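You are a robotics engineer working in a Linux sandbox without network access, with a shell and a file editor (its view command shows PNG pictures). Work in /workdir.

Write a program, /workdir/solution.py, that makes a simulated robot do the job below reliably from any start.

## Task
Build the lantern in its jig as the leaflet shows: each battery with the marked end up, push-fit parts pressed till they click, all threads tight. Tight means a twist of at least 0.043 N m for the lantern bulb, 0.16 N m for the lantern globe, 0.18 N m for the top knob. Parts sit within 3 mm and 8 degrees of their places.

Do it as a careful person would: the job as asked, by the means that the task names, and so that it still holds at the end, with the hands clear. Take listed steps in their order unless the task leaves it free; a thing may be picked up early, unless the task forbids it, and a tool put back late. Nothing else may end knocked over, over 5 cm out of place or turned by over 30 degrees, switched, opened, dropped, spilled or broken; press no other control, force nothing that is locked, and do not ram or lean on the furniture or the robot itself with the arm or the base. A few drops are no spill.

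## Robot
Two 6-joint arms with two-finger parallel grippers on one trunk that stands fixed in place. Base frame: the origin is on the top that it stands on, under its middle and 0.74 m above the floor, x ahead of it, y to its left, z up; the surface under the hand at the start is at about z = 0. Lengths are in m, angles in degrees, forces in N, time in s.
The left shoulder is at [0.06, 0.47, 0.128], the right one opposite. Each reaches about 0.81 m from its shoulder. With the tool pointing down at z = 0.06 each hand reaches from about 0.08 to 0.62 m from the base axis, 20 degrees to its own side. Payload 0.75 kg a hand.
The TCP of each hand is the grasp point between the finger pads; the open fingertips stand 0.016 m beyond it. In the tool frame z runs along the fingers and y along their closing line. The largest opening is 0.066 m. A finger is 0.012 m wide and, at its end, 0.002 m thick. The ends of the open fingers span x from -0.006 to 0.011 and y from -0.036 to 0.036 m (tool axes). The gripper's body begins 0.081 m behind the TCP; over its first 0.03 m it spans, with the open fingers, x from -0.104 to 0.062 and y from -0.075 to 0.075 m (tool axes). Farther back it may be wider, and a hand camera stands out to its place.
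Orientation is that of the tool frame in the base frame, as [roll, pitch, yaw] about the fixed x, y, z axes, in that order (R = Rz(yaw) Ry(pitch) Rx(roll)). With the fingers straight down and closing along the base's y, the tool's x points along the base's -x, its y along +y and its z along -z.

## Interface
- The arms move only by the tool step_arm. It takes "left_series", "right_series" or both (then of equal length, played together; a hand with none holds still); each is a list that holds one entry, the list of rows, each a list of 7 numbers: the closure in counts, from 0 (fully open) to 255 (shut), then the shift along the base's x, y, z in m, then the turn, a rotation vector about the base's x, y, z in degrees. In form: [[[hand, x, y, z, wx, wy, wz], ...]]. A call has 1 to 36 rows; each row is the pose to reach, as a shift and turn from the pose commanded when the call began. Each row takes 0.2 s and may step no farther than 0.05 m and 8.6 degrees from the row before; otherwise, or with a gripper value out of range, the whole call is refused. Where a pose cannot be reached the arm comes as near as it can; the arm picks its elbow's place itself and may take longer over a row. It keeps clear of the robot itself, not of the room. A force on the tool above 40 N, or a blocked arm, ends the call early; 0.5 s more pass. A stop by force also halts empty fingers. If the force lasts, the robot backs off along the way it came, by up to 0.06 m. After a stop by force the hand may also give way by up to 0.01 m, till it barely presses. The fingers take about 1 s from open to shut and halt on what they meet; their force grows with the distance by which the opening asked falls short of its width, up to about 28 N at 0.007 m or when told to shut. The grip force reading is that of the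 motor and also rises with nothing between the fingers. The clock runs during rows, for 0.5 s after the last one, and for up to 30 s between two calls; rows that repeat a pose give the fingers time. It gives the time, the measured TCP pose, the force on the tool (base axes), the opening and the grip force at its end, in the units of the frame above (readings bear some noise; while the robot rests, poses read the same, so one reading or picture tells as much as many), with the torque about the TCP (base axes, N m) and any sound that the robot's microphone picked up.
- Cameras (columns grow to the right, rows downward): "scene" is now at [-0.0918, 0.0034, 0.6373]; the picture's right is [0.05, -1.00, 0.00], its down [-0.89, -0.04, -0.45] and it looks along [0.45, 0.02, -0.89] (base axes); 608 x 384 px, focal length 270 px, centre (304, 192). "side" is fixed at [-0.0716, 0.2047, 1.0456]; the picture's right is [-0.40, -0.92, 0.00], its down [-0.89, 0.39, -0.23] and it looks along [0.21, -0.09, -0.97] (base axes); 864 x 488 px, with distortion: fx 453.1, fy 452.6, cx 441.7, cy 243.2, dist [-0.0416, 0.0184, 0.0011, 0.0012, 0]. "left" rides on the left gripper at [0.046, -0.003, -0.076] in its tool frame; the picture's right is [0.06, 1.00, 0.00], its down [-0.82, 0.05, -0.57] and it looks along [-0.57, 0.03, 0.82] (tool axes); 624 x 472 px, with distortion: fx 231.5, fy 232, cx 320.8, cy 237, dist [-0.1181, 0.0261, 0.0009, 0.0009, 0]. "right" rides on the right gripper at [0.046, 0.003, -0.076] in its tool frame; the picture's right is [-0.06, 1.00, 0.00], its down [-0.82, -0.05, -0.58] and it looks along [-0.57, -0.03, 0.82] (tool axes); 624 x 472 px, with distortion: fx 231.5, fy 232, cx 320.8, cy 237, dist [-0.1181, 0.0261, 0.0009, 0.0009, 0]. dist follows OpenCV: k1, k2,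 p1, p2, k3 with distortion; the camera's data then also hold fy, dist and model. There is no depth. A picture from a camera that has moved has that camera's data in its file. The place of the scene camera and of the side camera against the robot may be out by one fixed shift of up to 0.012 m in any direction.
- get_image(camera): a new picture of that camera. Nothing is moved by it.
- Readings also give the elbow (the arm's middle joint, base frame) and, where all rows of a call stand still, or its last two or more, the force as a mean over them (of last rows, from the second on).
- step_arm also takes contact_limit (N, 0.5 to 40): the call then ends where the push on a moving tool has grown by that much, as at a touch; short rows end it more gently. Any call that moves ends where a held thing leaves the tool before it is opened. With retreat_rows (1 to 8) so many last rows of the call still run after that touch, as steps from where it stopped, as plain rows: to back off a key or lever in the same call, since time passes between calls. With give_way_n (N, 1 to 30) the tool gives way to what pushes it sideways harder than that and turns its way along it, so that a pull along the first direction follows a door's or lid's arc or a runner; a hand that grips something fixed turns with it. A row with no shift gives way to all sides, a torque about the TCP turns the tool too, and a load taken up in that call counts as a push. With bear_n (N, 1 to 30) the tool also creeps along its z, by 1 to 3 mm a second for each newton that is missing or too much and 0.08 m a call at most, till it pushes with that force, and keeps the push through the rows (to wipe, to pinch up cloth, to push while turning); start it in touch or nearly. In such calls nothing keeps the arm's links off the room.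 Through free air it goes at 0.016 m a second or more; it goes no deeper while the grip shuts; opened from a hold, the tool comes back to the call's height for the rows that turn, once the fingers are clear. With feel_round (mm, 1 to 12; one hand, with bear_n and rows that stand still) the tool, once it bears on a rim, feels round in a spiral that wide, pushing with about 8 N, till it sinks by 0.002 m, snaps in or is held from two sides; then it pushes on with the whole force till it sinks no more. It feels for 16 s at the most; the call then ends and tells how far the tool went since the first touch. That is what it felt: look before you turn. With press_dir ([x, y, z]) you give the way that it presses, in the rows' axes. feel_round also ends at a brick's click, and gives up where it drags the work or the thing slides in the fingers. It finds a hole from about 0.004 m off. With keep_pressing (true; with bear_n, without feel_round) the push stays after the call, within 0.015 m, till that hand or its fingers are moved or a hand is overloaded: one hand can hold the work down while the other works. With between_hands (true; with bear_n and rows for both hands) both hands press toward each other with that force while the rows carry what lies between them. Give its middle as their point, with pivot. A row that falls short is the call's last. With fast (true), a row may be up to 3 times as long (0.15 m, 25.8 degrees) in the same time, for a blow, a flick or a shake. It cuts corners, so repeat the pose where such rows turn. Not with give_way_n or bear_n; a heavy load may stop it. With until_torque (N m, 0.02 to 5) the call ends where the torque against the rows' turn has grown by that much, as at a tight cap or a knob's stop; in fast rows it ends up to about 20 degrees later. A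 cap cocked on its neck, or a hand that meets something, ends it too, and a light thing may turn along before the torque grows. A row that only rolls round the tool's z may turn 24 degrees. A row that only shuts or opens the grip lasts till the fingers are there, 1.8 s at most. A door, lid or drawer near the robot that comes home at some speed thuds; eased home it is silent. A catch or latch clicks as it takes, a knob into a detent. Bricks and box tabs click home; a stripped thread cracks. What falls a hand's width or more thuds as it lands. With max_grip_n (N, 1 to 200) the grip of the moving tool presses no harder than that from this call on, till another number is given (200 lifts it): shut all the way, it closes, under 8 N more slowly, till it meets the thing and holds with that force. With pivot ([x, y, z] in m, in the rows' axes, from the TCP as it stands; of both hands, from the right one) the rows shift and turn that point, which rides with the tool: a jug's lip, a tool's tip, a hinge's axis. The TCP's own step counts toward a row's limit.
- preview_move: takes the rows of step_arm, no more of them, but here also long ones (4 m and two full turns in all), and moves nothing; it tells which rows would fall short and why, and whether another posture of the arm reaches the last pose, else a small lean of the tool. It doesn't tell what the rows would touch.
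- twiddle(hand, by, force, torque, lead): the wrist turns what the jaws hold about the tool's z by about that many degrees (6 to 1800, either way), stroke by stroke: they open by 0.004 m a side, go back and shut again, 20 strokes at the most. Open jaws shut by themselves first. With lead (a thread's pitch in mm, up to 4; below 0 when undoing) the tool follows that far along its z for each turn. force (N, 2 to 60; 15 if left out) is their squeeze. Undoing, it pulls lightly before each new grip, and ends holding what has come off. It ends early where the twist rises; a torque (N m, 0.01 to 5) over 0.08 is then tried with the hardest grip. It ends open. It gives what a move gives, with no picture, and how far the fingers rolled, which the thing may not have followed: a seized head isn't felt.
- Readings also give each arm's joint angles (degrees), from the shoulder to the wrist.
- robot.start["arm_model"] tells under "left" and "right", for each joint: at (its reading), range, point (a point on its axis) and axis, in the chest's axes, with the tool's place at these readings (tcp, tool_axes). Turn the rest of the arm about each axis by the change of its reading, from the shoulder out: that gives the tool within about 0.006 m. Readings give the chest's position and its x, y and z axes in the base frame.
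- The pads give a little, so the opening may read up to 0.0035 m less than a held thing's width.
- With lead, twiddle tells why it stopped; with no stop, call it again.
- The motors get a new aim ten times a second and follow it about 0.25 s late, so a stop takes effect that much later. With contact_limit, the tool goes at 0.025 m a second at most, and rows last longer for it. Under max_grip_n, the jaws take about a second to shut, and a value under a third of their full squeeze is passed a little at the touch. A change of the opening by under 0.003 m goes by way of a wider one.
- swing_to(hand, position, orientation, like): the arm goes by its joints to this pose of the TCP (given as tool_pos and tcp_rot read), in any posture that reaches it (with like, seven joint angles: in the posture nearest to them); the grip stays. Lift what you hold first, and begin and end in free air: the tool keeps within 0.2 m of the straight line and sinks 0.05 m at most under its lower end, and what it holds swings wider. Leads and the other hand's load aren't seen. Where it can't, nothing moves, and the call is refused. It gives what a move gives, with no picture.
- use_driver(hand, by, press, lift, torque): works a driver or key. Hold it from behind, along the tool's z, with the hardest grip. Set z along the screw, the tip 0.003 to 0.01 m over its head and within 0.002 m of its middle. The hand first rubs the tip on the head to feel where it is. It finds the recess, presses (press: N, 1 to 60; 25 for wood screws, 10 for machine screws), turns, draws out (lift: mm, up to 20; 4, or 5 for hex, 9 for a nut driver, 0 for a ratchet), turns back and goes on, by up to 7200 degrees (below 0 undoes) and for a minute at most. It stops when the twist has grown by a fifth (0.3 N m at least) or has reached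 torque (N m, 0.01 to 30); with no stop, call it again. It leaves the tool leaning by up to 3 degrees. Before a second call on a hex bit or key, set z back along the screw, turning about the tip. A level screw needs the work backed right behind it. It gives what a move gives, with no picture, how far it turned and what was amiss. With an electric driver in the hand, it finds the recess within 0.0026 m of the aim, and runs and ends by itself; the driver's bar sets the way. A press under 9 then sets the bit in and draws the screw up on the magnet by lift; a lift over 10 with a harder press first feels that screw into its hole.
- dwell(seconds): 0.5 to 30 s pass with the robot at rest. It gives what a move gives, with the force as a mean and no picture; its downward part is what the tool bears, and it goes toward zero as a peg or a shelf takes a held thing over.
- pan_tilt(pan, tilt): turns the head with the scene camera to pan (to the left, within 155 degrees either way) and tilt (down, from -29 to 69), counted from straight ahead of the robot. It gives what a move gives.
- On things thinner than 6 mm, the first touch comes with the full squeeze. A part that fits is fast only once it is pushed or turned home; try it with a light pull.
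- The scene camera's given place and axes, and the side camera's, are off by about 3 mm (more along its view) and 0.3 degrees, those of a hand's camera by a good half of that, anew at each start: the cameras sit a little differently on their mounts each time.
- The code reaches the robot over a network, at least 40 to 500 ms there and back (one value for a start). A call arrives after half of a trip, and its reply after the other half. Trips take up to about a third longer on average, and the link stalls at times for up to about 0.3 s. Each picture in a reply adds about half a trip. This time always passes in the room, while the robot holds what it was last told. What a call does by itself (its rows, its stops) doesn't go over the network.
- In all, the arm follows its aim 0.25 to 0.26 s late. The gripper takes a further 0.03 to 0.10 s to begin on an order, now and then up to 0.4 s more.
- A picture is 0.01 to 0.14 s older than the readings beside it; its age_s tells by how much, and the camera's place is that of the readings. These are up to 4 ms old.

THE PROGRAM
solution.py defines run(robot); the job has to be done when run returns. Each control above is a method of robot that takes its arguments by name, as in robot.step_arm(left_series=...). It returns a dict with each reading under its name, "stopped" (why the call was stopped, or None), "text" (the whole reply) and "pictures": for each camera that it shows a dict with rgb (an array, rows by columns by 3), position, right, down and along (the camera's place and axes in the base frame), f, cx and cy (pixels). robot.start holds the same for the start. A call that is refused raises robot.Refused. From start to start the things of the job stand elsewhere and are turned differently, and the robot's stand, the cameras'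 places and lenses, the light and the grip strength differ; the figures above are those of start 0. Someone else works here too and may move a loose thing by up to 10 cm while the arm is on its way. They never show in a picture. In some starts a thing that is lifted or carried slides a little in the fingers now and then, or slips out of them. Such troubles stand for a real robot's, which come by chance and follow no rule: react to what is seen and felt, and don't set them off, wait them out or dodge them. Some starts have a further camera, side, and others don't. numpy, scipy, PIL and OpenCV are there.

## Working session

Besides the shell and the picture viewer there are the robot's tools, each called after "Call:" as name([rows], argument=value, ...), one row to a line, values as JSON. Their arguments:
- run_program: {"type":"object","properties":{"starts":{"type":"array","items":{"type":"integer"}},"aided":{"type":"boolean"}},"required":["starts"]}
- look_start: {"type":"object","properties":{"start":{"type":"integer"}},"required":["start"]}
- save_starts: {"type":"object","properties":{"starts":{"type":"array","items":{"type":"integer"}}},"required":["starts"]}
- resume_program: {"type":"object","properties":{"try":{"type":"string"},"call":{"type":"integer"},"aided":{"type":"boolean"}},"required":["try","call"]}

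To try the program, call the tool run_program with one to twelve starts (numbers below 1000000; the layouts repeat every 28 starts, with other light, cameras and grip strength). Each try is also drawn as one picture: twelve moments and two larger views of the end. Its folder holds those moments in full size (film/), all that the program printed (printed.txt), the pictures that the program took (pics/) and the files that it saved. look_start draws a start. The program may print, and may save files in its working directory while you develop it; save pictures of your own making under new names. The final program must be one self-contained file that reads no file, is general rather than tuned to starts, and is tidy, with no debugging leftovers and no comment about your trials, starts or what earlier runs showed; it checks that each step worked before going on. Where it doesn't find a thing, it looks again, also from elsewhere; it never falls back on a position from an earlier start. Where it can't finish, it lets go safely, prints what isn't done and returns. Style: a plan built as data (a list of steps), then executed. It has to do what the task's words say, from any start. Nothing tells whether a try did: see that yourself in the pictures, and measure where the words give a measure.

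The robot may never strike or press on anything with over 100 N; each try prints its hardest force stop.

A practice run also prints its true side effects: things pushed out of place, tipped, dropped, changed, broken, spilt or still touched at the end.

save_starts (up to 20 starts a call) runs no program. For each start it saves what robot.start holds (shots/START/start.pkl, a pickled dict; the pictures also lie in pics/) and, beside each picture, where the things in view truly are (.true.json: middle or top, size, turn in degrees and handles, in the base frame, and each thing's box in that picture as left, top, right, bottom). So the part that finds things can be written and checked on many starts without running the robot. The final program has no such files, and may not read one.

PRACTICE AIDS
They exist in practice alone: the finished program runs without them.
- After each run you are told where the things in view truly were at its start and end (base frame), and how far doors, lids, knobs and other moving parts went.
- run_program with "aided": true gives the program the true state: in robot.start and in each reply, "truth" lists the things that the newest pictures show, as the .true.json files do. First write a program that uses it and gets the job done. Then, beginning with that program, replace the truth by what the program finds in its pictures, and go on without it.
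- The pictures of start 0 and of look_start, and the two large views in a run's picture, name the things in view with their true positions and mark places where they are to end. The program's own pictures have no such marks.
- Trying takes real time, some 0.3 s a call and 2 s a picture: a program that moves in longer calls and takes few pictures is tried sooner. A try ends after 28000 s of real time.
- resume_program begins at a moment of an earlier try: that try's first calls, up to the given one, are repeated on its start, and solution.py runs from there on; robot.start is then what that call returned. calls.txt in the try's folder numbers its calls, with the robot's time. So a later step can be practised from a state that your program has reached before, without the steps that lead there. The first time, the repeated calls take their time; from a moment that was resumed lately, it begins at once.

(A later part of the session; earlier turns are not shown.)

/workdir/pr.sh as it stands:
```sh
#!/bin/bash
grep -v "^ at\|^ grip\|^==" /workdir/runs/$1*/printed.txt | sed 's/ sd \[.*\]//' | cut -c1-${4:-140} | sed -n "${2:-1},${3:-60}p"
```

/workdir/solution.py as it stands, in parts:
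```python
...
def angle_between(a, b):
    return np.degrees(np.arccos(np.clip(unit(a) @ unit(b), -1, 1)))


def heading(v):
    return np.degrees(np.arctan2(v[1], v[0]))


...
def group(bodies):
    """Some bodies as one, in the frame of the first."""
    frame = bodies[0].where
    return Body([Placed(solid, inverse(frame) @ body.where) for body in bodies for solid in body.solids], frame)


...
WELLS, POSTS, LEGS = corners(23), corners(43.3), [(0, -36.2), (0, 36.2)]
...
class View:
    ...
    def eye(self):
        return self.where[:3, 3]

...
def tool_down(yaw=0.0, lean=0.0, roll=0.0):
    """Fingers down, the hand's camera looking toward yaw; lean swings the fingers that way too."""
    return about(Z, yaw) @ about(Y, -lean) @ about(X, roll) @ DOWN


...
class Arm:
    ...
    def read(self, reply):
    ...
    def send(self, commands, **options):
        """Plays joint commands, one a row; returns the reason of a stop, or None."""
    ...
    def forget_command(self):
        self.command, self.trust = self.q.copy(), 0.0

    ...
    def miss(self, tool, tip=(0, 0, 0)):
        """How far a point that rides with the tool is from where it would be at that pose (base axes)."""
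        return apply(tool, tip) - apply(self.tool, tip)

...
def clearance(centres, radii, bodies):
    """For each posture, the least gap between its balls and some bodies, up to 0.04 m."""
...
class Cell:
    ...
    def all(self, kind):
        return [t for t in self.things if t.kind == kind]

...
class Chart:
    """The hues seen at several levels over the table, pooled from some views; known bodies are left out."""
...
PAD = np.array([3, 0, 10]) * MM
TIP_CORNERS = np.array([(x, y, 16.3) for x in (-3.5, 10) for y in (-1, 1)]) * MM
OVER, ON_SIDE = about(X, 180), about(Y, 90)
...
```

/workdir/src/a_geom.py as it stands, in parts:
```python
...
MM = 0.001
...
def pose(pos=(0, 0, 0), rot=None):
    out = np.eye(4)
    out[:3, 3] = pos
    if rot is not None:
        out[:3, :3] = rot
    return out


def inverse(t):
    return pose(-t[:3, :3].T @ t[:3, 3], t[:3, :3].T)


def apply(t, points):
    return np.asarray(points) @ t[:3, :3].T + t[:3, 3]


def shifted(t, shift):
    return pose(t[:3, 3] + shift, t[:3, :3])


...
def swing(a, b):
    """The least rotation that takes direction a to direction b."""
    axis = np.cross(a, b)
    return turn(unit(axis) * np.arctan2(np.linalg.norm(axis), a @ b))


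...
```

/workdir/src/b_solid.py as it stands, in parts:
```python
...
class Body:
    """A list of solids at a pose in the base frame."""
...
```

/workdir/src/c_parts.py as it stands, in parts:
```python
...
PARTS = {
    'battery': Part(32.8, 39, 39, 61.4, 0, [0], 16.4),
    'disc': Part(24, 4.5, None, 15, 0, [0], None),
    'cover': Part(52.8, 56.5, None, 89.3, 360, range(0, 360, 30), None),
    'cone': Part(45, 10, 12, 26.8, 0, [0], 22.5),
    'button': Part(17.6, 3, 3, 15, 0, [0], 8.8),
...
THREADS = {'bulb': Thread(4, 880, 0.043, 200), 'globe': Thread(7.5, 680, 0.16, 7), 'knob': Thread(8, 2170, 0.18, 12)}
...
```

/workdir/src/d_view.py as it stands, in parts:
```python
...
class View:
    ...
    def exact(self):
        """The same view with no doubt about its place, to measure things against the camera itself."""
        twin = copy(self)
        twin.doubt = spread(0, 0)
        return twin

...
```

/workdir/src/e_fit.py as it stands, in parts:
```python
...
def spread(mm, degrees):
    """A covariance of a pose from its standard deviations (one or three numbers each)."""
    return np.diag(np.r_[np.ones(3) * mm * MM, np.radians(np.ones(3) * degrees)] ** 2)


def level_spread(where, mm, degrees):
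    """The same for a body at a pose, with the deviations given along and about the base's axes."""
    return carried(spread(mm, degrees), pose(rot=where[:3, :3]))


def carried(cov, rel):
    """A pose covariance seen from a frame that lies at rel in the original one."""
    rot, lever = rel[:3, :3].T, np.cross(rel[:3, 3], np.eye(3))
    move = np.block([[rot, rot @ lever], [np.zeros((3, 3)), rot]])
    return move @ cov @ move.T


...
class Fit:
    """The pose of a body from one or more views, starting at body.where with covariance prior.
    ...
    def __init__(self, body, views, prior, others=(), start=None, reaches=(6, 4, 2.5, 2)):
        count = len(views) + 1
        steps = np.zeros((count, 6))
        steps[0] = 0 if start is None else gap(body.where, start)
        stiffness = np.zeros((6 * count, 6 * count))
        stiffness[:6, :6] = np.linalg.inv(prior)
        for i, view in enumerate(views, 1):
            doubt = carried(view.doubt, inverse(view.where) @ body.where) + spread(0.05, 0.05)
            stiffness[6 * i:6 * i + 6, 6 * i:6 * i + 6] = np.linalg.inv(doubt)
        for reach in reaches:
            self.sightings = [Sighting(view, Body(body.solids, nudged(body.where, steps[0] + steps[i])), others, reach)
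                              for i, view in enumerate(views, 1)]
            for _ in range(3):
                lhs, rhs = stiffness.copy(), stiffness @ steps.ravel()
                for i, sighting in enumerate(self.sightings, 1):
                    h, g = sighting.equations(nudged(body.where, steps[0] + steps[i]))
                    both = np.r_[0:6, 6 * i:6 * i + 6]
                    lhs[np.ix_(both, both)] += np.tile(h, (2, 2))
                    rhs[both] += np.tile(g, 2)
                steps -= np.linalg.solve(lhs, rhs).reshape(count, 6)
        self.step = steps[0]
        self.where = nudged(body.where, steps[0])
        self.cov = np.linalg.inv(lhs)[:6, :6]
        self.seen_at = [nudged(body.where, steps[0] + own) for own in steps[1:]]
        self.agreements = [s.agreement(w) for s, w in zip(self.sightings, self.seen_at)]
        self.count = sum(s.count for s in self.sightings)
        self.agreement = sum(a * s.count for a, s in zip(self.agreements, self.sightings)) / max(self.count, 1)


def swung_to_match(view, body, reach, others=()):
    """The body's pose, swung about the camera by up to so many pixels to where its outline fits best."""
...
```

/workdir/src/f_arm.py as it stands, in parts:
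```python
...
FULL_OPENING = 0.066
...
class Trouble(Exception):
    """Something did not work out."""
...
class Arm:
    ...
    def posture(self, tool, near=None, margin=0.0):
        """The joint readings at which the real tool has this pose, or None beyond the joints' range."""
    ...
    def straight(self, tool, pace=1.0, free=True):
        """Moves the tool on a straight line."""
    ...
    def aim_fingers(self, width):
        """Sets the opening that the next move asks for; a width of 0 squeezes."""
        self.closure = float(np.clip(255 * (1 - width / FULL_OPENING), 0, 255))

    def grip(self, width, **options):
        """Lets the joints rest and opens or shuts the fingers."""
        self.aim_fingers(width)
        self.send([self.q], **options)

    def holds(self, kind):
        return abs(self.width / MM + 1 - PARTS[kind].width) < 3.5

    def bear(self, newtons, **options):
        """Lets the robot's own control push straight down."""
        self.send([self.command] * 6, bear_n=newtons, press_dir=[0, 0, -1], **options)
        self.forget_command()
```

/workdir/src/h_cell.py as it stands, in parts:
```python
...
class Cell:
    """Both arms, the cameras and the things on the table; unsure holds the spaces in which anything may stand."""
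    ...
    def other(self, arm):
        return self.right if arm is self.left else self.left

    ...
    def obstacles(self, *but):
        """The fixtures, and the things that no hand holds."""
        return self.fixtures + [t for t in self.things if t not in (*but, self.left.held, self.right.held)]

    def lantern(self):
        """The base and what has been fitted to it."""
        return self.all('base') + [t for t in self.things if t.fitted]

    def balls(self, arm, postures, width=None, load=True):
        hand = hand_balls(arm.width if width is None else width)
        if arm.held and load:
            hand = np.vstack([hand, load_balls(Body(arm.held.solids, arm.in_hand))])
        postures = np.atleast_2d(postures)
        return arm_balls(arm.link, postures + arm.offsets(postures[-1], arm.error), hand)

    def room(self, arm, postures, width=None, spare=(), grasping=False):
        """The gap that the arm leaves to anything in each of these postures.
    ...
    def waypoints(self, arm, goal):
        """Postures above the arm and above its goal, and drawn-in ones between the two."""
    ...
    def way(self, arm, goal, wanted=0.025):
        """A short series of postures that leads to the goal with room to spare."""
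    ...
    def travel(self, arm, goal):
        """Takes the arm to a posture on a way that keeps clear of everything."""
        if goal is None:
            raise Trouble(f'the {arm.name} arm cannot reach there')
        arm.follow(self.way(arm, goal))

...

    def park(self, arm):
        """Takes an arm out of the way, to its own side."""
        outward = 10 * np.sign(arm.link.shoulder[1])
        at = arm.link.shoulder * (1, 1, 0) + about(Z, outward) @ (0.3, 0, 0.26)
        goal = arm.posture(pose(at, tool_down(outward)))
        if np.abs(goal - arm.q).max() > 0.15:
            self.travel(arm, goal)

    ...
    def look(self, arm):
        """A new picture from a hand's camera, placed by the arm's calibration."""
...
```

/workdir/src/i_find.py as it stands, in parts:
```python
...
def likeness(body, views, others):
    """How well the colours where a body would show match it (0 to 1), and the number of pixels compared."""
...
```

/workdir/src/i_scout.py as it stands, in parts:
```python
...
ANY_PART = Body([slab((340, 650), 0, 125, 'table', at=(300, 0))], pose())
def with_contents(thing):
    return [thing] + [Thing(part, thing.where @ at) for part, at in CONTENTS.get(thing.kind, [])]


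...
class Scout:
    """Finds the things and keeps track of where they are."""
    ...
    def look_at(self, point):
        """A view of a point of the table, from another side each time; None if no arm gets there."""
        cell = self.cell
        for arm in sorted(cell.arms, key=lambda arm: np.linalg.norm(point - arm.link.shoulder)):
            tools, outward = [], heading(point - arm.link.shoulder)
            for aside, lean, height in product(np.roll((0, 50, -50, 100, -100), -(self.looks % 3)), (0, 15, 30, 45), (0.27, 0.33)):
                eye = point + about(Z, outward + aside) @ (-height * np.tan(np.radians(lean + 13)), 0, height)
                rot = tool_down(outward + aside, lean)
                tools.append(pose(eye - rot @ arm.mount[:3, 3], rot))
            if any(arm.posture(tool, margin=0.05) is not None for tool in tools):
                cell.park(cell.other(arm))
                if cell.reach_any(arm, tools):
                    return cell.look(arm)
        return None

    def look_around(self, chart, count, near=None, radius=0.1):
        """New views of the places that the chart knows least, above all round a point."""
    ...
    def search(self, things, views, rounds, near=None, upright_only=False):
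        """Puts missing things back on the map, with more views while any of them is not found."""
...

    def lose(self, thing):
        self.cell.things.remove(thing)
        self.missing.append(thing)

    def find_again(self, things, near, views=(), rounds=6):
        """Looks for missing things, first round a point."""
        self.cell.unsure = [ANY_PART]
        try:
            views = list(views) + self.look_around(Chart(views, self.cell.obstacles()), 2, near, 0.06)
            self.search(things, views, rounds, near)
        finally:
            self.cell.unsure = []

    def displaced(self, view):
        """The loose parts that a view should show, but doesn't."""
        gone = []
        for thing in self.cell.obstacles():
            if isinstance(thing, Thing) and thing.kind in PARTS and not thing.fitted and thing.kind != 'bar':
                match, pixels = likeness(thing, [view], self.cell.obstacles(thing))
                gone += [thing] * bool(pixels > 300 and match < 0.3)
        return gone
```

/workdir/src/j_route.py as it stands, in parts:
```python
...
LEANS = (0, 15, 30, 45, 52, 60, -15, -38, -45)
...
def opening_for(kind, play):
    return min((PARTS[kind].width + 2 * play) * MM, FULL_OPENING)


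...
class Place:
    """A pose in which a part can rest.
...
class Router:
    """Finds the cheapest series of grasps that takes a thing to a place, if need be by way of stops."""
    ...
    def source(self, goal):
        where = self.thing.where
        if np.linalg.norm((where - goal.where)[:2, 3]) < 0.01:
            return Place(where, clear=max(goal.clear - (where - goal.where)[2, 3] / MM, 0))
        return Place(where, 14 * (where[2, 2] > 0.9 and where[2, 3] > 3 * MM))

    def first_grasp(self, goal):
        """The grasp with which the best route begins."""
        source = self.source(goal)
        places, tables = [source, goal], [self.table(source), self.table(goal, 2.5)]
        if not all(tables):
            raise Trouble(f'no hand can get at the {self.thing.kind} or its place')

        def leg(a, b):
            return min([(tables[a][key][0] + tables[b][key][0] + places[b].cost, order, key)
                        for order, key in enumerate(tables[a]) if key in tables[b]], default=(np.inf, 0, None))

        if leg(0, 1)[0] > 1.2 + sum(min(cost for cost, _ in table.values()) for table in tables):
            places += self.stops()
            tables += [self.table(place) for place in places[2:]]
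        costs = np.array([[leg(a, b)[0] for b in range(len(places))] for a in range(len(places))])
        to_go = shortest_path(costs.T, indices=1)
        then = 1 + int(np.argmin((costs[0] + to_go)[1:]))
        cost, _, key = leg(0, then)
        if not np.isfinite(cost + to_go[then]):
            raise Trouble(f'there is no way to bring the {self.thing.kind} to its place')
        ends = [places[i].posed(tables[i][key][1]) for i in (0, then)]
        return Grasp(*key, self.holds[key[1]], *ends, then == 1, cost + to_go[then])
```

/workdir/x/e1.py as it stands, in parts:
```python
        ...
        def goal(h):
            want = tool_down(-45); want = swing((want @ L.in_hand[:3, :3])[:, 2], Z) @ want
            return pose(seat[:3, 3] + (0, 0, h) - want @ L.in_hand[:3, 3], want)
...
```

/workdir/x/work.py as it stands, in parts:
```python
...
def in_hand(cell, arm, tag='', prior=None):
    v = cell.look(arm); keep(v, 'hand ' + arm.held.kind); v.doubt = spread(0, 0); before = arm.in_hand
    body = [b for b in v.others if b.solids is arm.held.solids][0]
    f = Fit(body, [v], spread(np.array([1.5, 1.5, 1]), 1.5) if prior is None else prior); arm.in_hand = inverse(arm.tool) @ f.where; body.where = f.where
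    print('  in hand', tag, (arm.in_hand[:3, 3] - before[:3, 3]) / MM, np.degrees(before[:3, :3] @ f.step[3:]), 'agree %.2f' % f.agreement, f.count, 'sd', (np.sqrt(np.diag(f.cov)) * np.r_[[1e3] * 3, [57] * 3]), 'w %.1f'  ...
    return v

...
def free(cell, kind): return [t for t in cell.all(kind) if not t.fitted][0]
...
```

```bash
cd /workdir && ./pr.sh 031 1 40 200; ls runs/031_start0; head -5 runs/031_start0/calls.txt | cut -c1-200
```

```text
! later moment
! later moment
True
grip       miss [ 0.   -0.01 -0.32] rot [ 0.26 -0.08 -0.04] F [ 0.6  0.6 -0.7] w 30.1
[('hood', 90), ('globe', 147), ('knob', -122), ('tub', -90)]
roll -100 q6 60.1 lag -0.3 M [-0.26, -0.1, 0.05] F [-2.8  4.4 -2.4] w 28.8 g 5.0 [('hood', 90), ('globe', 147), ('knob', 141), ('tub', -90)]
roll -100 q6 -39.2 lag -1.0 M [-0.09, -0.26, 0.03] F [-2.8  5.6 -2.1] w 28.8 g 5.1 [('hood', 90), ('globe', 147), ('knob', 43), ('tub', -90)]
roll -100 q6 -139.2 lag -1.0 M [0.06, -0.03, 0.06] F [ 2.  -3.9  5.2] w 28.8 g 4.8 [('hood', 90), ('globe', 147), ('knob', -57), ('tub', -90)]
True
grip       miss [0.51 0.1  0.07] rot [-0.18 -0.45 -0.05] F [-1.8  1.2  1.2] w 28.8
[('hood', 90), ('globe', 147), ('knob', -57), ('tub', -90)]
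roll -6 q6 53.8 lag -0.5 M [0.01, -0.18, 0.09] F [-2.6  3.   0.8] w 28.8 g 28.3 [('hood', 90), ('globe', 147), ('knob', -63), ('tub', -90)]
roll -6 q6 48.2 lag -0.8 M [0.06, -0.16, 0.11] F [-1.   2.1  0.1] w 28.8 g 28.1 [('hood', 90), ('globe', 147), ('knob', -69), ('tub', -90)]
roll -6 q6 42.0 lag -0.6 M [0.02, -0.17, 0.19] F [-2.2  2.9 -1.5] w 28.8 g 28.0 [('hood', 90), ('globe', 147), ('knob', -75), ('tub', -90)]
roll -6 q6 36.5 lag -1.1 M [0.07, -0.21, 0.27] F [-2.3  2.2 -0.4] w 28.8 g 27.7 [('hood', 90), ('globe', 147), ('knob', -80), ('tub', -90)]
roll -6 q6 30.5 lag -1.2 M [0.14, -0.1, 0.3] F [-1.6  2.6 -0.4] w 28.8 g 28.0 [('hood', 90), ('globe', 147), ('knob', -86), ('tub', -90)]
roll -6 q6 25.0 lag -1.6 M [0.06, -0.03, 0.37] F [-0.4  0.3 -0.3] w 28.8 g 27.5 [('hood', 89), ('globe', 146), ('knob', -90), ('tub', -90)]
roll -6 q6 18.3 lag -1.0 M [0.06, -0.19, 0.23] F [-4.8  5.8 -3.7] w 28.8 g 28.2 [('hood', 89), ('globe', 146), ('knob', -90), ('tub', -90)]
roll -6 q6 12.3 lag -0.9 M [0.07, -0.12, 0.22] F [-2.4  2.4 -2.7] w 28.2 g 27.8 [('hood', 89), ('globe', 146), ('knob', -90), ('tub', -90)]
roll -6 q6 6.8 lag -1.5 M [0.06, -0.06, 0.36] F [-2.1  4.4 -2.9] w 28.2 g 27.2 [('hood', 89), ('globe', 146), ('knob', -91), ('tub', -90)]
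roll -6 q6 1.2 lag -1.8 M [0.13, -0.2, 0.44] F [-3.1  3.9 -2.7] w 28.2 g 28.3 [('hood', 89), ('globe', 146), ('knob', -94), ('tub', -90)]
roll -6 q6 -4.4 lag -2.2 M [-0.01, -0.17, 0.52] F [-4.3  4.3 -2.8] w 28.2 g 28.1 [('hood', 89), ('globe', 146), ('knob', -97), ('tub', -91)]
roll -6 q6 -11.2 lag -1.5 M [0.1, -0.38, 0.44] F [-5.8  7.  -4.8] w 28.8 g 28.5 [('hood', 89), ('globe', 146), ('knob', -99), ('tub', -91)]
[('hood', 89), ('globe', 146), ('knob', -99), ('tub', -90)]
calls.txt
film
film.png
pics
printed.txt
solution.py
1 11.0 s step_arm
2 13.6 s step_arm
3 13.7 s get_image
4 14.9 s step_arm
5 16.1 s step_arm
```

```bash
cd /workdir && for r in 015 016 017 020 022 024 025 027; do grep -h "^plan\|  over\|in hand\|after\|lantern" runs/${r}_start0/printed.txt | sed 's/ sd \[.*\]//; s/  */ /g; s/\[ /[/g' | awk '{ if ($1=="plan") printf "\n%s %s:", $2,$3; else { for(i=1;i<=NF;i++) if ($i=="agree") printf " %s%s %s/%s", substr($1,1,3), ($1=="in"?substr($3,1,1):""), $(i+1), $(i+2) } }'; done; echo; grep -h "in hand above" runs/0{16,17,20,24,25,27}_start0/printed.txt | cut -c16-110
```

```text
battery left: ove 0.96/76 inl 0.99/67 ina 0.51/68 aft 0.87/81
battery left: ove 0.70/83 inl 0.81/73 ina 0.76/64 lan 0.83/148 aft 0.72/34
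battery left: ove 0.61/85 inl 0.88/70 ina 0.75/70 aft 0.88/80
battery left: ove 0.75/83 inl 0.96/71
battery left: ove 0.88/81 inl 0.85/68 ina 0.79/67 lan 0.82/307 aft 0.92/38
battery left: ove 1.00/80 inl 0.93/61 ina 0.77/64 lan 0.81/109 aft 1.00/51
battery left: ove 0.85/81 inl 0.97/65 ina 0.73/61 lan 0.55/291 aft 0.94/48
disc left: ove 0.97/235 inl 0.89/178 ina 0.89/178 lan 0.83/124 aft 0.98/213
cover left: ove 0.94/586 inl 0.91/473 inh 0.91/473 ina 0.91/473 lan 0.00/0 aft 0.95/583
cone right: ove 0.66/70 inl 0.67/62 ina 0.80/65 aft 0.76/70
cone left: ove 0.77/71 inl 0.55/65 ina 0.74/67 lan 0.94/381 aft 0.79/49
button left: ove 0.98/54 inl 0.97/37 ina 0.85/39 lan 0.80/260 aft 0.95/60
bulb right: ove 0.94/57 inl 0.75/36 ina 0.74/38 aft 0.92/48
bulb left: ove 0.93/55 inl 0.87/31 ina 0.83/31 lan 0.89/559
tube left: ove 0.62/91 inl 0.84/77 inh 0.84/77 ina 0.81/77 lan 0.90/423 aft 1.00/91
gasket left: ove 0.97/102 inl 1.00/92 inh 1.00/92 ina 0.91/69 lan 0.71/427 aft 0.88/50
globe left: ove 1.00/98 inl 0.14/40 inh 0.26/39 ina 0.30/38 lan 0.68/485 aft 0.97/78 aft 0.99/78
bar left: ove 0.60/28 inl 0.53/32 ina 0.81/33 lan 0.69/277 aft 0.68/35
bar left: ove 0.74/27 inl 0.68/29 ina 0.84/34 lan 0.81/389 aft 0.69/35
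bar right: ove 0.76/36 inl 0.50/39 ina 0.71/39 lan 0.70/356 aft 0.79/35
bar right: ove 0.71/44 inl 0.60/37 ina 0.43/36 aft 0.59/36
bar left: ove 0.72/36 inl 0.79/34 ina 0.64/31 lan 0.71/367 aft 0.60/35 aft 0.99/77
hood left: ove 0.87/169 inl 0.82/137 ina 0.81/137 lan 0.00/0 aft 0.94/125
washer left:
washer right: ove 0.86/59 inl 0.88/50 ina 0.85/49 lan 0.76/198 aft 0.94/34
knob right: ove 0.83/50 inl 0.94/35 ina 0.91/35 aft 0.92/48
knob left: ove 0.96/50 inl 0.97/34 ina 0.94/35 lan 0.89/192 aft 1.00/44
handle right: ove 0.93/41 inl 0.27/30 inh 1.00/17 ina 0.95/11 lan 0.75/127 aft 0.92/31
 [-0.3   0.14  0.26] [ 0.43  0.54 -0.  ] agree 0.79 67 sd [0.32 0.16 0.29 0.22 0.34 1.49] w 31.
 [ 0.31  0.32 -0.19] [-0.33  0.31  0.  ] agree 0.77 64 sd [0.15 0.16 0.21 0.2  0.2  1.49] w 31.
 [ 0.05 -0.02  0.29] [ 0.08  0.15 -0.  ] agree 0.73 61 sd [0.14 0.15 0.29 0.19 0.19 1.49] w 31.
 [-0.03 -0.01 -0.07] [0.01 0.14 0.  ] agree 0.89 178 sd [0.06 0.06 0.1  0.24 0.18 1.49] w 22.9
 [0.   0.01 0.01] [-0.01  0.01  0.01] agree 0.91 473 sd [0.08 0.08 0.07 0.08 0.08 0.06] w 51.2
 [0.27 0.56 0.15] [-1.15  0.69  0.  ] agree 0.80 65 sd [0.13 0.16 0.23 0.4  0.55 1.49] w 42.5
 [-0.3   0.39  0.3 ] [-0.92 -0.8   0.01] agree 0.74 67 sd [0.15 0.17 0.22 0.44 0.56 1.49] w 44.
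 [ 0.52 -0.   -0.75] [-0.22 -0.14  0.13] agree 0.85 39 sd [0.42 0.13 0.27 1.08 1.25 1.49] w 17.
 [-0.21 -0.09  0.09] [ 0.5  -0.35  0.03] agree 0.74 38 sd [0.24 0.29 0.64 0.64 0.66 1.49] w 15.
 [-0.   -0.32 -0.32] [ 0.57 -0.11  0.02] agree 0.83 31 sd [0.2  0.27 0.55 0.52 0.51 1.49] w 15.
 [-0.    0.04 -0.03] [-0.04 -0.03  0.01] agree 0.81 77 sd [0.15 0.1  0.18 0.15 0.19 1.49] w 27.
 [0.08 0.04 0.08] [-0.22 -0.36  0.06] agree 0.91 69 sd [0.13 0.07 0.16 0.26 0.32 1.49] w 58.9
 [-3.02 -0.21 -0.34] [ 0.75 -2.   -0.02] agree 0.30 38 sd [0.24 0.53 0.96 0.38 0.21 1.49] w 6.5
 [-0.03  0.01  0.04] [ 0.03 -0.    0.  ] agree 0.81 137 sd [0.06 0.06 0.09 0.11 0.12 0.07] w 37
 [-0.03  0.06  0.22] [-0.12  0.15  0.14] agree 0.85 49 sd [0.63 0.14 0.18 0.47 0.42 1.49] w 24.
 [ 0.08 -0.02  0.09] [-0.02  0.83  0.  ] agree 0.91 35 sd [0.18 0.18 0.31 1.11 1.36 1.49] w 28.
 [ 0.26 -0.05  0.59] [-0.01  0.97 -0.  ] agree 0.94 35 sd [0.19 0.17 0.29 1.08 1.33 1.49] w 28.
 [-0.16 -0.1   0.07] [ 0.02 -0.09 -0.19] agree 0.95 11 sd [0.89 0.84 0.6  0.85 0.27 1.21] w 13.
```

```bash
cd /workdir && cat > src/k_leg.py <<'EOF'


# ---------------------------------------------------------------- carrying a part

class Leg:
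    """One hand takes a thing from one place to the next. Heights are in mm above that place."""

    def __init__(self, scout, thing, grasp):
        self.scout, self.cell, self.thing, self.grasp = scout, scout.cell, thing, grasp
        self.arm, self.part = grasp.arm, PARTS[thing.kind]
        self.place, self.goal, self.anchor = grasp.target, grasp.target.where, None

    def above(self, tool, bodies):
        """By how much a tool pose has to be raised for the fingertips to pass over some bodies."""
        return max(map(top_of, bodies)) - apply(tool, TIP_CORNERS * (1, FULL_OPENING / MM / 2, 1))[:, 2].min()

    def hover(self):
        """Brings the open hand over the thing and measures its place; tells whether it is still where it was."""
        arm, thing = self.arm, self.thing
        thing.where = expected = self.grasp.source.where
        tool = expected @ inverse(self.grasp.hold.in_hand)
        arm.aim_fingers(opening_for(thing.kind, 6))
        self.cell.travel(arm, arm.posture(shifted(tool, Z * (self.above(tool, [thing]) + 22 * MM))))
        return self.scout.check(thing, self.cell.look(arm)) and np.linalg.norm((thing.where - expected)[:3, 3]) < 6 * MM

    def pick(self):
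        arm, thing, hold = self.arm, self.thing, self.grasp.hold.in_hand
        tool = thing.where @ inverse(hold)
        rise = self.above(tool, [thing])
        arm.settle(shifted(tool, Z * (rise + 5 * MM)), across=1 * MM, height=3 * MM)
        if rise > 18 * MM:
            arm.straight(shifted(tool, Z * 4 * MM))
        arm.settle(tool, across=1 * MM, height=0.8 * MM)
        arm.grip(0, max_grip_n=200)
        if not arm.holds(thing.kind):
            raise Trouble(f'the fingers closed to {arm.width / MM:.0f} mm on the {thing.kind}')
        self.anchor = inverse(arm.tool) @ thing.where
        self.anchor[1, 3] -= apply(self.anchor, Z * apply(inverse(hold), PAD)[2])[1]
        arm.held, arm.in_hand = thing, self.anchor
        arm.straight(shifted(arm.tool, Z * max(35, self.grasp.source.clear + 12) * MM))
        self.measure_hold()

    def check_grip(self):
        if not self.arm.holds(self.thing.kind):
            raise Trouble(f'the {self.thing.kind} is no longer between the fingers')

    def measure_hold(self):
        """Finds how the thing lies in the hand, also if it has slid there; returns the view."""
        self.check_grip()
        arm, view = self.arm, self.cell.look(self.arm)
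        body, others = Body(self.thing.solids, arm.tool @ self.anchor), self.cell.obstacles()
        firm, loose = (carried(cov, inverse(pose(PAD)) @ self.anchor)
                       for cov in (spread((1.5, 1, 1), 1.5), spread((6, 1, 6), (2, 10, 2))))
        fit = Fit(body, [view.exact()], firm, others)
        if fit.agreement < 0.85:
            starts = body.where, swung_to_match(view, body, 35, others)
            slid = max((Fit(body, [view.exact()], loose, others, start, (14, 9, 6, 4, 2.5, 2)) for start in starts),
                       key=lambda fit: fit.support)
            if slid.support > 1.2 * fit.support and slid.agreement > 0.5:
                fit, self.anchor = slid, inverse(arm.tool) @ slid.where
        if fit.count > 15 and fit.agreement < 0.25:
            raise Trouble(f'the {self.thing.kind} does not lie in the hand as it should')
        arm.in_hand = inverse(arm.tool) @ fit.where
        return view

    @property
    def foot(self):
        """The point of the part's axis that arrives first."""
        return Z * self.part.top * MM * (1 - np.round(self.goal[2, 2])) / 2

    def tool_for(self, height):
        now = self.arm.in_hand
        if self.part.period:
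            return shifted(self.goal, Z * height * MM) @ inverse(now)
        rot = self.goal[:3, :3] @ self.grasp.hold.in_hand[:3, :3].T
        rot = swing(rot @ now[:3, 2], self.goal[:3, 2]) @ rot
        return pose(self.goal[:3, 3] + Z * height * MM - rot @ now[:3, 3], rot)

    def height(self):
        return (apply(self.arm.tool @ self.arm.in_hand, self.foot) - apply(self.goal, self.foot))[2] / MM

    def settle(self, height, **options):
        self.check_grip()
        return self.arm.settle(self.tool_for(height), apply(self.arm.in_hand, self.foot), **options)

    def carry(self):
        """Brings the thing to just above where it begins to slide in."""
        place = self.place
        self.cell.travel(self.arm, self.arm.posture(self.tool_for(place.clear + 18)))
        if place.clear > place.entry + 15:
            self.measure_hold()
        if place.entry:
            self.settle(place.clear + 8, across=1.5 * MM, height=3 * MM)
        if place.clear > place.entry + 5:
            self.arm.straight(self.tool_for(place.entry + 8))

    def align(self, on_lantern):
        """Measures the thing against its place, in one picture, and sets it right over it."""
        base = self.cell.all('base')[0]
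        seat = inverse(base.where) @ self.goal
        view = self.measure_hold()
        if on_lantern:
            view.hands.append(Body(self.thing.solids, self.arm.tool @ self.arm.in_hand))
            self.goal = self.scout.track_lantern(view) @ seat
        lowest = self.arm.posture(self.tool_for(0), self.arm.q)
        if lowest is None or self.cell.room(self.arm, [lowest], spare=[self.thing], grasping=True)[0] < -1.5 * MM:
            raise Trouble(f'the {self.thing.kind} cannot be set down as it lies in the hand')
        self.settle(self.place.entry + 2.5, across=(0.7 if self.place.entry else 2) * MM)

    def lower(self, end=0.0, snaps=False):
        """Lowers the thing till it rests at that height or snaps in; tells whether it did."""
        arm, entry = self.arm, self.place.entry
        arm.heard.discard('snap')
        aim = height = self.height()
        while 'snap' not in arm.heard or not snaps:
            lag = height - aim
            if height < end + 1.5 and not snaps and aim < end - 1:
                return True
            if lag > (8.5 if snaps else 6.5) or np.linalg.norm(arm.force) > 27:
                return height < end + 2
            stride = 15 if height < entry - 2 and lag < 2.5 else 5 if lag < 1.5 else 2.5
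            aim = max(aim - stride, min(aim - 3, end + 2), min(aim - 2, end - 2) if aim > end else -np.inf)
            arm.straight(self.tool_for(aim), free=False)
            height = self.height()
        return True

    def release(self, bodies):
        """Opens the fingers and lifts them clear of the thing and of these bodies."""
        arm, thing = self.arm, self.thing
        arm.held = None
        arm.grip(opening_for(thing.kind, 2.5 if self.place.entry else 5))
        arm.straight(shifted(arm.tool, Z * (self.above(arm.tool, [thing] + bodies) + 15 * MM)), free=False)

    def set_down(self):
        """Leaves the thing at a place on the table or in a holder."""
        self.carry()
        self.align(on_lantern=False)
        if not self.lower() and self.height() > max(self.place.entry - 4, 8):
            raise Trouble(f'the {self.thing.kind} meets something on its way down')
        self.thing.where = self.goal
        self.release([])
        self.scout.check(self.thing, self.cell.look(self.arm))

    def insert(self, end, snaps):
        """Takes the thing into its seat; where it sticks, it is lifted, measured anew and at last felt in."""
        self.carry()
        for attempt in range(4):
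            self.align(on_lantern=True)
            if attempt > 1:
                self.arm.bear(8, feel_round=3)
            if self.lower(end, snaps):
                return
            self.arm.straight(self.tool_for(self.place.entry + 8))
        raise Trouble(f'the {self.thing.kind} does not go in')

    def put_back(self):
        self.arm.straight(shifted(self.arm.tool, Z * np.clip(self.place.clear + 12 - self.height(), 5, 100) * MM))
        self.place, self.goal = self.grasp.source, self.grasp.source.where
        self.set_down()
EOF
```

```text
(no output)
```

```bash
cd /workdir && grep -h "tq\|yaw" runs/019_start0/printed.txt | cut -c1-150; grep -h "tq\|yaw" runs/02[2-4]_start0/printed.txt | cut -c1-150 | head; sed -n 50,82p x/common.py
```

```text
  yaw [([0.295, 0.115, 0.135], -105.0, 0)]
  tq 0.03 [([0.295, 0.115, 0.135], -104.0, 0)] [ 0.57 -0.8  -0.19] q6 -4 w 25.7
  tq 0.045 [([0.295, 0.115, 0.135], -104.0, 0)] [ 0.39 -0.57  1.16] q6 -5 w 25.7
  tq 0.06 [([0.295, 0.115, 0.135], -106.0, 0)] [ 0.67 -0.9   0.22] q6 -12 w 25.7
  tq 0.075 [([0.295, 0.115, 0.135], -106.0, 0)] [ 0.37 -0.89  0.31] q6 -11 w 25.7
  tq 0.09 [([0.295, 0.115, 0.135], -106.0, 0)] [ 0.76 -1.29  2.  ] q6 -13 w 25.7
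  tq 0.11 [([0.295, 0.115, 0.135], -106.0, 0)] [ 0.08 -0.28  1.1 ] q6 -15 w 25.7
  tq 0.13 [([0.295, 0.115, 0.135], -103.0, 0)] [ 0.18 -0.58  1.06] q6 -15 w 25.7
  tq 0.16 [([0.295, 0.115, 0.135], -106.0, 0)] [-0.08  1.55 -0.91] q6 -92 w 25.7
  tq 0.2 [([0.295, 0.115, 0.135], -106.0, 0)] [-1.02 -0.37  0.75] q6 -92 w 25.7
  tq 0.25 [([0.295, 0.115, 0.135], -106.0, 0)] [-2.76 -2.41  1.06] q6 -93 w 26.4
  tq 0.3 [([0.295, 0.115, 0.135], -106.0, 0)] [1.81 1.35 0.88] q6 -92 w 25.7
  tq 0.4 [([0.295, 0.115, 0.135], -106.0, 0)] [-2.67 -2.23 -0.64] q6 -93 w 26.0
  yaw [([0.295, 0.115, 0.169], 55.0, 0)]
  tq 0.12 [([0.295, 0.115, 0.168], -34.0, 0)] [-0.88 -0.34  1.02] q6 -93 w 66.0
  tq 0.2 [([0.295, 0.115, 0.167], -124.0, 0)] [0.06 0.21 0.09] q6 -92 w 66.0
  tq 0.26 [([0.295, 0.115, 0.166], 147.0, 0)] [0.25 0.2  0.28] q6 -93 w 66.0
            t0 = time.process_time(); cell.travel(arm, q); t1 = time.process_time()
            view = cell.look(arm); keep(view, 'cal')
            ok = cal.add(view)
            print(arm.name, up, ok, 'qerr', np.degrees(arm.q - q), 'err', np.degrees(arm.error[:7]), arm.error[7:10] / MM, base.where[:3, 3] / MM, np.round(cal.misfits, 1)[-3:], 'cpu %.1f %.1f' % (t1 - t0, time.process_time() - t1))
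    return cal

class Proxy:
    """counts calls, prints remarks"""
    def __init__(s, robot, n=0): s.robot, s.n, s.start, s.Refused, s.clock = robot, n, robot.start, robot.Refused, 0
    def __getattr__(s, name):
        def call(**kw):
            r = getattr(s.robot, name)(**kw); s.n += 1; s.clock = r.get('clock', s.clock)
            if name != 'get_image':
                extra = [l for l in r['text'].split('\n') if l and not l.startswith(('clock', 'left_', 'right_', 'chest', 'head', 'left joints', 'right joints', 'stops so far'))]
                if extra: print('   >>', s.n, ' | '.join(extra)[:420])
            return r
        return call
def save_state(cell, name):
    st = dict(extra=getattr(cell, 'extra', None), n=cell.robot.n, start=cell.robot.start, things=[{k: v for k, v in t.__dict__.items() if k != 'solids'} for t in cell.things],
              arms=[{**{k: v for k, v in a.__dict__.items() if k not in ('robot', 'link', 'held', 'send')}, 'held': cell.things.index(a.held) if a.held else None} for a in cell.arms])
    pickle.dump(st, open('state_%s.pkl' % name, 'wb')); print('== state', name, 'call', cell.robot.n, 'clock', cell.robot.clock)
def load_state(robot, run, name):
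    global CELL
    import glob
    st = pickle.load(open(glob.glob('/workdir/runs/%s*/state_%s.pkl' % (run, name))[0], 'rb'))
    p = Proxy(robot, st['n']); p.start = st['start']; CELL = cell = Cell(p); cell.extra = st['extra']
    for d in st['things']:
        t = Thing(d['kind'], d['where']); t.__dict__.update(d); cell.things.append(t)
    for a, d in zip(cell.arms, st['arms']):
        a.__dict__.update(d); a.held = None if d['held'] is None else cell.things[d['held']]
        if abs(robot.start['clock'] - max(x['reply']['clock'] for x in st['arms'])) > 2.5: print('! later moment'); a.read(robot.start); a.forget_command()
    cell.fixtures.append(Body([slab((20, 270), 0, 300, 'white')], pose((0.505, 0.13, 0), about(Y, 15))))
    return cell
```

```bash
cd /workdir && ls runs/031_start0/pics | head -4; python3 - <<'EOF'
p='src/k_leg.py'; s=open(p).read()
a=s.index("    def lower(self"); b=s.index("    def release(self")
s=s[:a]+'''    def lower(self, end=0.0, snaps=False):
        """Lowers the thing till it rests at that height or snaps in; tells whether it did."""
        arm = self.arm
        arm.heard.discard('snap')
        aim = height = self.height()
        while not ('snap' in arm.heard if snaps else height < end + 1.5 and aim < end - 1):
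            lag = height - aim
            if lag > (7.5 if snaps else 6) or np.linalg.norm(arm.force) > 27:
                return height < end + 2
            stride = 15 if height < self.place.entry - 2 and lag < 2.5 else 5 if lag < 1.5 else 2.5
            aim = max(aim - stride, min(aim - 2.5, end + 2))
            arm.straight(self.tool_for(aim), free=False)
            height = self.height()
        return True

'''+s[b:]
open(p,'w').write(s)

p='src/e_fit.py'; s=open(p).read()
s=s.replace("""        self.agreement = sum(a * s.count for a, s in zip(self.agreements, self.sightings)) / max(self.count, 1)
""","""        self.support = sum(a * s.count for a, s in zip(self.agreements, self.sightings))
        self.agreement = self.support / max(self.count, 1)
""")
open(p,'w').write(s)

p='src/h_cell.py'; s=open(p).read()
s=s.replace('''    def park(self, arm):''','''    def rise(self, arm, space):
        """Takes an arm up out of a space."""
        for q in [arm.q] + self.waypoints(arm, arm.q):
            if clearance(*self.balls(arm, q), [space])[0] > 0.01:
                if q is arm.q:
                    return
                if self.room(arm, [q])[0] > 0.01:
                    return self.travel(arm, q)

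    def park(self, arm):''')
open(p,'w').write(s)

p='src/i_scout.py'; s=open(p).read()
a=s.index("    def lose(self")
s=s[:a]+'''    def find_again(self, things, near, views=(), rounds=6):
        """Takes things off the map and looks for them, first round a point."""
        cell = self.cell
        for arm in cell.arms:
            cell.rise(arm, ANY_PART)
        for thing in things:
            if thing in cell.things:
                cell.things.remove(thing)
                self.missing.append(thing)
        cell.unsure = [ANY_PART]
        try:
            views = list(views) + self.look_around(Chart(views, cell.obstacles()), 2, near, 0.06)
            self.search(things, views, rounds, near)
        finally:
            cell.unsure = []

    def sighted(self, thing, views, where):
        """The pose close to where at which the views show a thing, or None."""
        others, body = self.cell.obstacles(thing), Body(thing.solids, where)
        lean = 2 if where[2, 2] > 0.9 and where[2, 3] > 3 * MM else 0.3
        for reach in (0, 25):
            start = swung_to_match(views[0], body, reach, others) if reach else None
            prior = level_spread(where, (3 + reach / 3, 3 + reach / 3, 0.4), (lean, lean, 3 + reach / 3))
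            fit = Fit(body, views, prior, others, start, (9, 6, 4, 2.5, 2))
            found = Body(thing.solids, fit.where)
            if fit.count >= 12 and fit.agreement > 0.5 + reach / 250 and likeness(found, views, others)[0] > 0.25:
                return fit.where
        return None

    def displaced(self, view):
        """The loose parts that a view should show, but doesn't."""
        gone = []
        for thing in self.cell.obstacles():
            if isinstance(thing, Thing) and thing.kind in PARTS and not thing.fitted:
                others = self.cell.obstacles(thing)
                match, pixels = likeness(thing, [view], others)
                if pixels > 300 and match < 0.35:
                    gone += [thing] * bool(Fit(thing, [view], level_spread(thing.where, 1.5, 1), others).agreement < 0.4)
        return gone

    def check(self, thing, view):
        """Measures a loose thing's place; it and its neighbours are sought if they have moved. Tells if all was well."""
        where = self.sighted(thing, [view], thing.where)
        if where is not None:
            thing.where = where
        gone = [other for other in self.displaced(view) if other is not thing] + [thing] * (where is None)
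        if gone:
            self.find_again(gone, gone[-1].where[:3, 3], [view])
        return not gone

    def track_lantern(self, view):
        """Follows the lantern as it shifts in its jig; returns the base's pose as this view has it."""
        members = self.cell.lantern()
        base = members[0]
        fit = Fit(group(members), [view], spread((0.6, 0.6, 0.1), (0.05, 0.05, 0.4)), self.cell.obstacles(*members))
        if fit.count < 40 or fit.agreement < 0.4:
            return base.where
        move = fit.where @ inverse(base.where)
        for member in members:
            member.where = move @ member.where
        return fit.seen_at[0]
'''
open(p,'w').write(s)
EOF
cat > src/l_screw.py <<'EOF'


# ---------------------------------------------------------------- threads

class Screwing:
    """Turns a part down its thread by strokes of the wrist, till the twist shows that it is tight."""

    def __init__(self, cell, arm, thing, seat):
        self.cell, self.arm, self.thing, self.seat = cell, arm, thing, seat
        self.part, self.thread = PARTS[thing.kind], THREADS[thing.kind]
        self.turned, self.idle = 0.0, [0.045]

    def stroke_left(self):
        return 166 - self.arm.link.sense * np.degrees(self.arm.command[5])

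    def roll(self, degrees):
        """Turns the wrist alone; returns the twist beyond that of running free."""
        arm, count = self.arm, int(abs(degrees) / 20) + 1
        step = np.eye(6)[5] * arm.link.sense * np.radians(degrees) / count
        arm.send([arm.command + step * (i + 1) for i in range(count)])
        return arm.twist - min(np.median(self.idle), 0.07)

    def height(self, further=0.0):
        """How far above its seat the part is, or will be after some more degrees."""
        return self.thread.mouth * max(1 - (self.turned + further) / self.thread.degrees, 0) * MM

    def tool(self, height):
        rot = self.arm.tool[:3, :3]
        return pose(self.seat[:3, 3] + Z * (height + (self.part.tips + 16) * MM), swing(rot[:, 2], -Z) @ rot)

    def begin(self):
        """The first stroke, with the hold that brought the part, if that is true to the axis."""
        arm, degrees = self.arm, min(self.stroke_left(), 270)
        if np.linalg.norm(arm.in_hand[:2, 3]) < 3 * MM and angle_between(arm.in_hand[:3, 2], -Z) < 4:
            arm.straight(shifted(arm.tool, Z * (self.height(degrees) - self.height() - 2.5 * MM)), free=False)
            self.roll(degrees)
            self.turned += degrees

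    def regrip(self):
        """Lets go, turns the wrist back, and takes hold on the thread's axis."""
        arm, thing = self.arm, self.thing
        thing.where = shifted(self.seat, Z * self.height())
        arm.grip(opening_for(thing.kind, 5), max_grip_n=200)
        if np.linalg.norm(arm.miss(self.tool(self.height()))) > 0.01:
            rise = (self.part.top - self.part.tips + 12) * MM
            place = self.tool(self.height() + rise)[:3, 3]
            self.cell.travel(arm, arm.posture(pose(place, tool_down(heading(place - arm.link.shoulder)))))
            arm.settle(self.tool(self.height() + rise - 8 * MM))
            arm.straight(self.tool(self.height() + 3 * MM))
        self.roll(self.stroke_left() - 330)
        arm.settle(self.tool(self.height() + 0.5 * MM), across=0.6 * MM)

    def squeeze(self, newtons, degrees):
        """Shuts the fingers and bears on the part for a turn by so many degrees."""
        arm = self.arm
        arm.grip(0, max_grip_n=newtons)
        if not arm.holds(self.thing.kind):
            raise Trouble(f'the fingers closed to {arm.width / MM:.0f} mm on the {self.thing.kind}')
        if degrees:
            arm.straight(shifted(arm.tool, Z * (self.height(degrees) - self.height() - 0.5 * MM)), free=False)

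    def run_down(self):
        """Turns the part with a light grip till the twist rises."""
        while self.turned < 1.5 * self.thread.degrees + 720:
            self.regrip()
            self.squeeze(self.thread.squeeze, 330)
            for _ in range(3):
                twist = self.roll(self.stroke_left() if self.stroke_left() < 115 else 110)
                self.turned += 110
                if twist > 0.05:
                    return
                self.idle.append(self.arm.twist)
        raise Trouble(f'the {self.thing.kind} does not get tight')

    def pull_tight(self):
        """Turns on in small steps with the hardest grip; tells whether the part got tight."""
        twists = []
        if self.stroke_left() < 90:
            self.regrip()
        self.squeeze(200, 0)
        while self.stroke_left() > 4 and (len(twists) < 8 or max(twists[-8:]) > 0.05):
            twists.append(self.roll(4))
            if twists[-1] > 1.25 * self.thread.torque + 0.04:
                return True
        return sum(twist > self.thread.torque + 0.02 for twist in twists) >= 3

    def finish(self):
        for _ in range(6):
            self.run_down()
            if self.pull_tight():
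                self.thing.where = self.seat
                self.arm.grip(opening_for(self.thing.kind, 5))
                return
        raise Trouble(f'the {self.thing.kind} does not get tight')
EOF
cat > src/m_fitter.py <<'EOF'


# ---------------------------------------------------------------- carrying out the steps

# seat: the part's place from the base's foot (mm); over: whether it goes in upside down;
# entry, clear: see Place; drop: how far it falls in by itself; snaps: whether it clicks home.
Step = namedtuple('Step', 'kind seat entry clear over drop snaps', defaults=(0, False, 0, False))
PRESS_POINTS = {'cover': (43, 0, 54.4), 'bar': (0, 0, 103.5), 'handle': (0, 0, 75.5)}


class Fitter:
    """Fits one part after the other, and puts right what goes wrong on the way."""

    def __init__(self, scout):
        self.scout, self.cell, self.leg, self.screwing = scout, scout.cell, None, None

    def seat(self, step, raised=0.0):
        return self.cell.all('base')[0].where @ pose((np.array(step.seat) + Z * raised) * MM, OVER if step.over else None)

    def carry_out(self, step):
        self.leg = self.screwing = None
        for _ in range(14):
            try:
                if self.advance(step):
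                    return self.mend_snaps()
            except Trouble as trouble:
                print(f'{step.kind}: {trouble}')
                self.recover()
        raise Trouble(f'the {step.kind} could not be fitted')

    def advance(self, step):
        """Takes the part one leg further; tells whether it is fitted."""
        if not self.screwing:
            leg = self.leg = Leg(self.scout, *self.choose(step))
            self.cell.park(self.cell.other(leg.arm))
            if not leg.hover():
                return False
            leg.pick()
            if not leg.grasp.last:
                leg.set_down()
                return False
            thread = THREADS.get(step.kind)
            leg.insert(thread.mouth if thread else 0, step.snaps)
            leg.thing.where = shifted(leg.goal, -Z * step.drop * MM)
            if thread:
                leg.arm.held, self.screwing = None, Screwing(self.cell, leg.arm, leg.thing, leg.goal)
                self.screwing.begin()
        if self.screwing:
            self.screwing.finish()
        self.leg.release(self.cell.lantern())
        return self.confirm(step)

    def choose(self, step):
        """The part that is best taken for a step, and the grasp to begin with."""
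        def loose():
            return [thing for thing in self.cell.all(step.kind) if not thing.fitted]

        if not loose():
            wanted = [thing for thing in self.scout.missing if step.kind in [t.kind for t in with_contents(thing)]]
            self.scout.find_again(wanted, wanted[0].where[:3, 3], rounds=8)
        upright_hold = step.kind in THREADS or step.drop
        goal = Place(self.seat(step, step.drop), step.entry, step.clear, [0] if upright_hold else LEANS)
        choices = []
        for thing in sorted(loose(), key=lambda thing: thing is not (self.leg and self.leg.thing)):
            grasp = Router(self.cell, thing).first_grasp(goal)
            choices += [(thing, grasp)] * bool(grasp)
            if grasp and self.leg:
                break
        if not choices:
            raise Trouble('no hand can bring it to its place' if loose() else 'it is nowhere to be seen')
        return min(choices, key=lambda choice: choice[1].cost)

    def confirm(self, step):
        """Looks whether the part sits in its seat; if it doesn't, it counts as loose again."""
        cell, arm, thing = self.cell, self.leg.arm, self.leg.thing
        seat, views = inverse(cell.all('base')[0].where) @ thing.where, [cell.look(arm)]
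        for attempt in range(3):
            thing.where = self.scout.track_lantern(views[-1]) @ seat
            prior = level_spread(thing.where, (1.5, 1.5, 4), 3)
            fit = Fit(thing, [views[-1].exact()], prior, cell.obstacles(thing), reaches=(9, 6, 4, 2.5, 2))
            thing.where = cell.all('base')[0].where @ seat
            if fit.count >= 12 and fit.agreement > 0.45 and np.linalg.norm(fit.step[:3]) < 3 * MM:
                thing.fitted = True
                return True
            self.scout.looks += 1
            views += filter(None, [self.scout.look_at(thing.where[:3, 3])])
        self.screwing = None
        self.scout.find_again([thing], thing.where[:3, 3], views)
        return False

    def recover(self):
        """After a trouble: a part still in the hand is put back, one that has left it is sought."""
        leg = self.leg
        if not leg:
            return
        arm, thing, carried_off = leg.arm, leg.thing, bool(leg.arm.held)
        for _ in range(3):
            try:
                arm.forget_command()
                if arm.held:
                    arm.grip(0)
                if arm.held and arm.holds(thing.kind):
                    thing.failures[arm, leg.grasp.number] += 1
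                    return leg.put_back()
                arm.held = None
                arm.grip(max(arm.width, opening_for(thing.kind, 3) * (arm.width > 5 * MM)), max_grip_n=200)
                self.cell.rise(arm, ANY_PART)
                if carried_off:
                    self.scout.find_again([thing], arm.tool[:3, 3])
                else:
                    thing.failures[arm, leg.grasp.number] += 0.5
                return
            except Trouble as trouble:
                print(f'{thing.kind}: {trouble}')

    def mend_snaps(self):
        """If something was heard to pop out, the push-fit parts are pressed home again."""
        if any('pop' in arm.heard for arm in self.cell.arms):
            for thing in reversed(self.cell.lantern()):
                if thing.kind in PRESS_POINTS:
                    self.press(apply(thing.where, np.array(PRESS_POINTS[thing.kind]) * MM))
            for arm in self.cell.arms:
                arm.heard.clear()

    def press(self, point):
        """Presses on a point with the shut fingertips, if a hand gets there."""
        cell = self.cell
        for arm, yaw in product(cell.arms, (0, 45, -45, 90, -90)):
            rot = tool_down(heading(point - arm.link.shoulder) + yaw)
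            tool = pose(point - rot @ np.array([3, 0, 16.3]) * MM, rot)
            low, high = (arm.posture(shifted(tool, Z * up), margin=0.05) for up in (0.004, 0.035))
            if low is not None and high is not None and cell.room(arm, [low], 0.002, grasping=True)[0] > 1 * MM:
                cell.park(cell.other(arm))
                arm.grip(0.002)
                cell.travel(arm, high)
                arm.settle(shifted(tool, Z * 4 * MM), across=1 * MM)
                arm.straight(shifted(tool, -Z * 1 * MM), free=False)
                arm.bear(14)
                arm.straight(shifted(tool, Z * 0.035), free=False)
                return

    def stand_clear(self):
        """Takes both hands away from the work, empty."""
        for arm in self.cell.arms:
            try:
                if arm.held:
                    self.recover()
                self.cell.park(arm)
            except Trouble as trouble:
                print(trouble)
EOF
cat > src/z_run.py <<'EOF'


# ---------------------------------------------------------------- the job

PLAN = [
    Step('battery', (-23, 23, 9.9), entry=36),
    Step('battery', (23, -23, 9.9), entry=36),
    Step('battery', (23, 23, 71.3), entry=36, over=True),
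    Step('battery', (-23, -23, 71.3), entry=36, over=True),
    Step('disc', (0, 0, 70.8), entry=11.5),
    Step('cover', (0, 0, 38.5), entry=9, clear=50, snaps=True),
    Step('cone', (0, 0, 92.9), entry=29, drop=6),
    Step('button', (-43.3, 0, 92.9), entry=9, clear=15),
    Step('bulb', (0, 0, 117), entry=11),
    Step('tube', (0, 0, 119.7), entry=8, clear=36),
    Step('gasket', (0, 0, 92.9), entry=14.5, clear=78),
    Step('globe', (0, 0, 100.5), entry=8, clear=70),
    *[Step('bar', (x, y, 92.9), entry=9.6, snaps=True) for x, y in POSTS],
    Step('hood', (0, 0, 189), entry=36),
    Step('washer', (0, 0, 207), entry=18),
    Step('knob', (0, 0, 215), entry=10),
    Step('handle', (0, 0, 195), entry=9, clear=40, snaps=True)]
ON_THE_TABLE = ['rack', 'stand', 'leaflet'] + [step.kind for step in PLAN if step.kind not in ('bar', 'handle')]


def run(robot):
    fitter, to_do = Fitter(Scout(Cell(robot))), list(PLAN)
    try:
        fitter.scout.begin(ON_THE_TABLE)
        while to_do:
            fitter.carry_out(to_do[0])
            to_do.pop(0)
    except Trouble as trouble:
        print(f'Stopped: {trouble}.')
    fitter.stand_clear()
    print('Not fitted: ' + ', '.join(step.kind for step in to_do) if to_do else 'The lantern is built.')
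EOF
python3 - <<'EOF'
p='/workdir/src/j_route.py'; s=open(p).read()
s=s.replace('''"""The grasp with which the best route begins."""''','''"""The grasp with which the best route begins, or None."""''')
s=s.replace("""            raise Trouble(f'no hand can get at the {self.thing.kind} or its place')""","            return None")
s=s.replace("""            raise Trouble(f'there is no way to bring the {self.thing.kind} to its place')""","            return None")
open(p,'w').write(s)
EOF
grep -h "^plan hood\|hood" x/e*.py | head -3; grep -l "fetch(cell, get(cell, 'hood')" runs/*/solution.py | tail -1 | xargs grep -A2 "get(cell, 'hood')"
```

```text
825_scene.json
825_scene.png
827_scene.json
827_scene.png
    cell = load_state(robot, '024', 'hood'); base = get(cell, 'base'); L = cell.left
    return [(t['name'].split()[-1], round(t['yaw'])) for t in tr if t['name'].split()[-1] in ('knob', 'hood', 'globe', 'tub')]
        g, seat = fetch(cell, get(cell, 'hood'), (0, 0, 190), 36); save_held(cell, 'hood_over', g, seat)
        lower(g, seat, (32, 20, 11, 8, 5, 2, -1, -4, -7)); release(cell, g, seat); save_state(cell, 'hood')
        g, seat = fetch(cell, get(cell, 'washer'), (0, 0, 208), 18, leans=[0, 15]); save_held(cell, 'washer_over', g, seat)
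```

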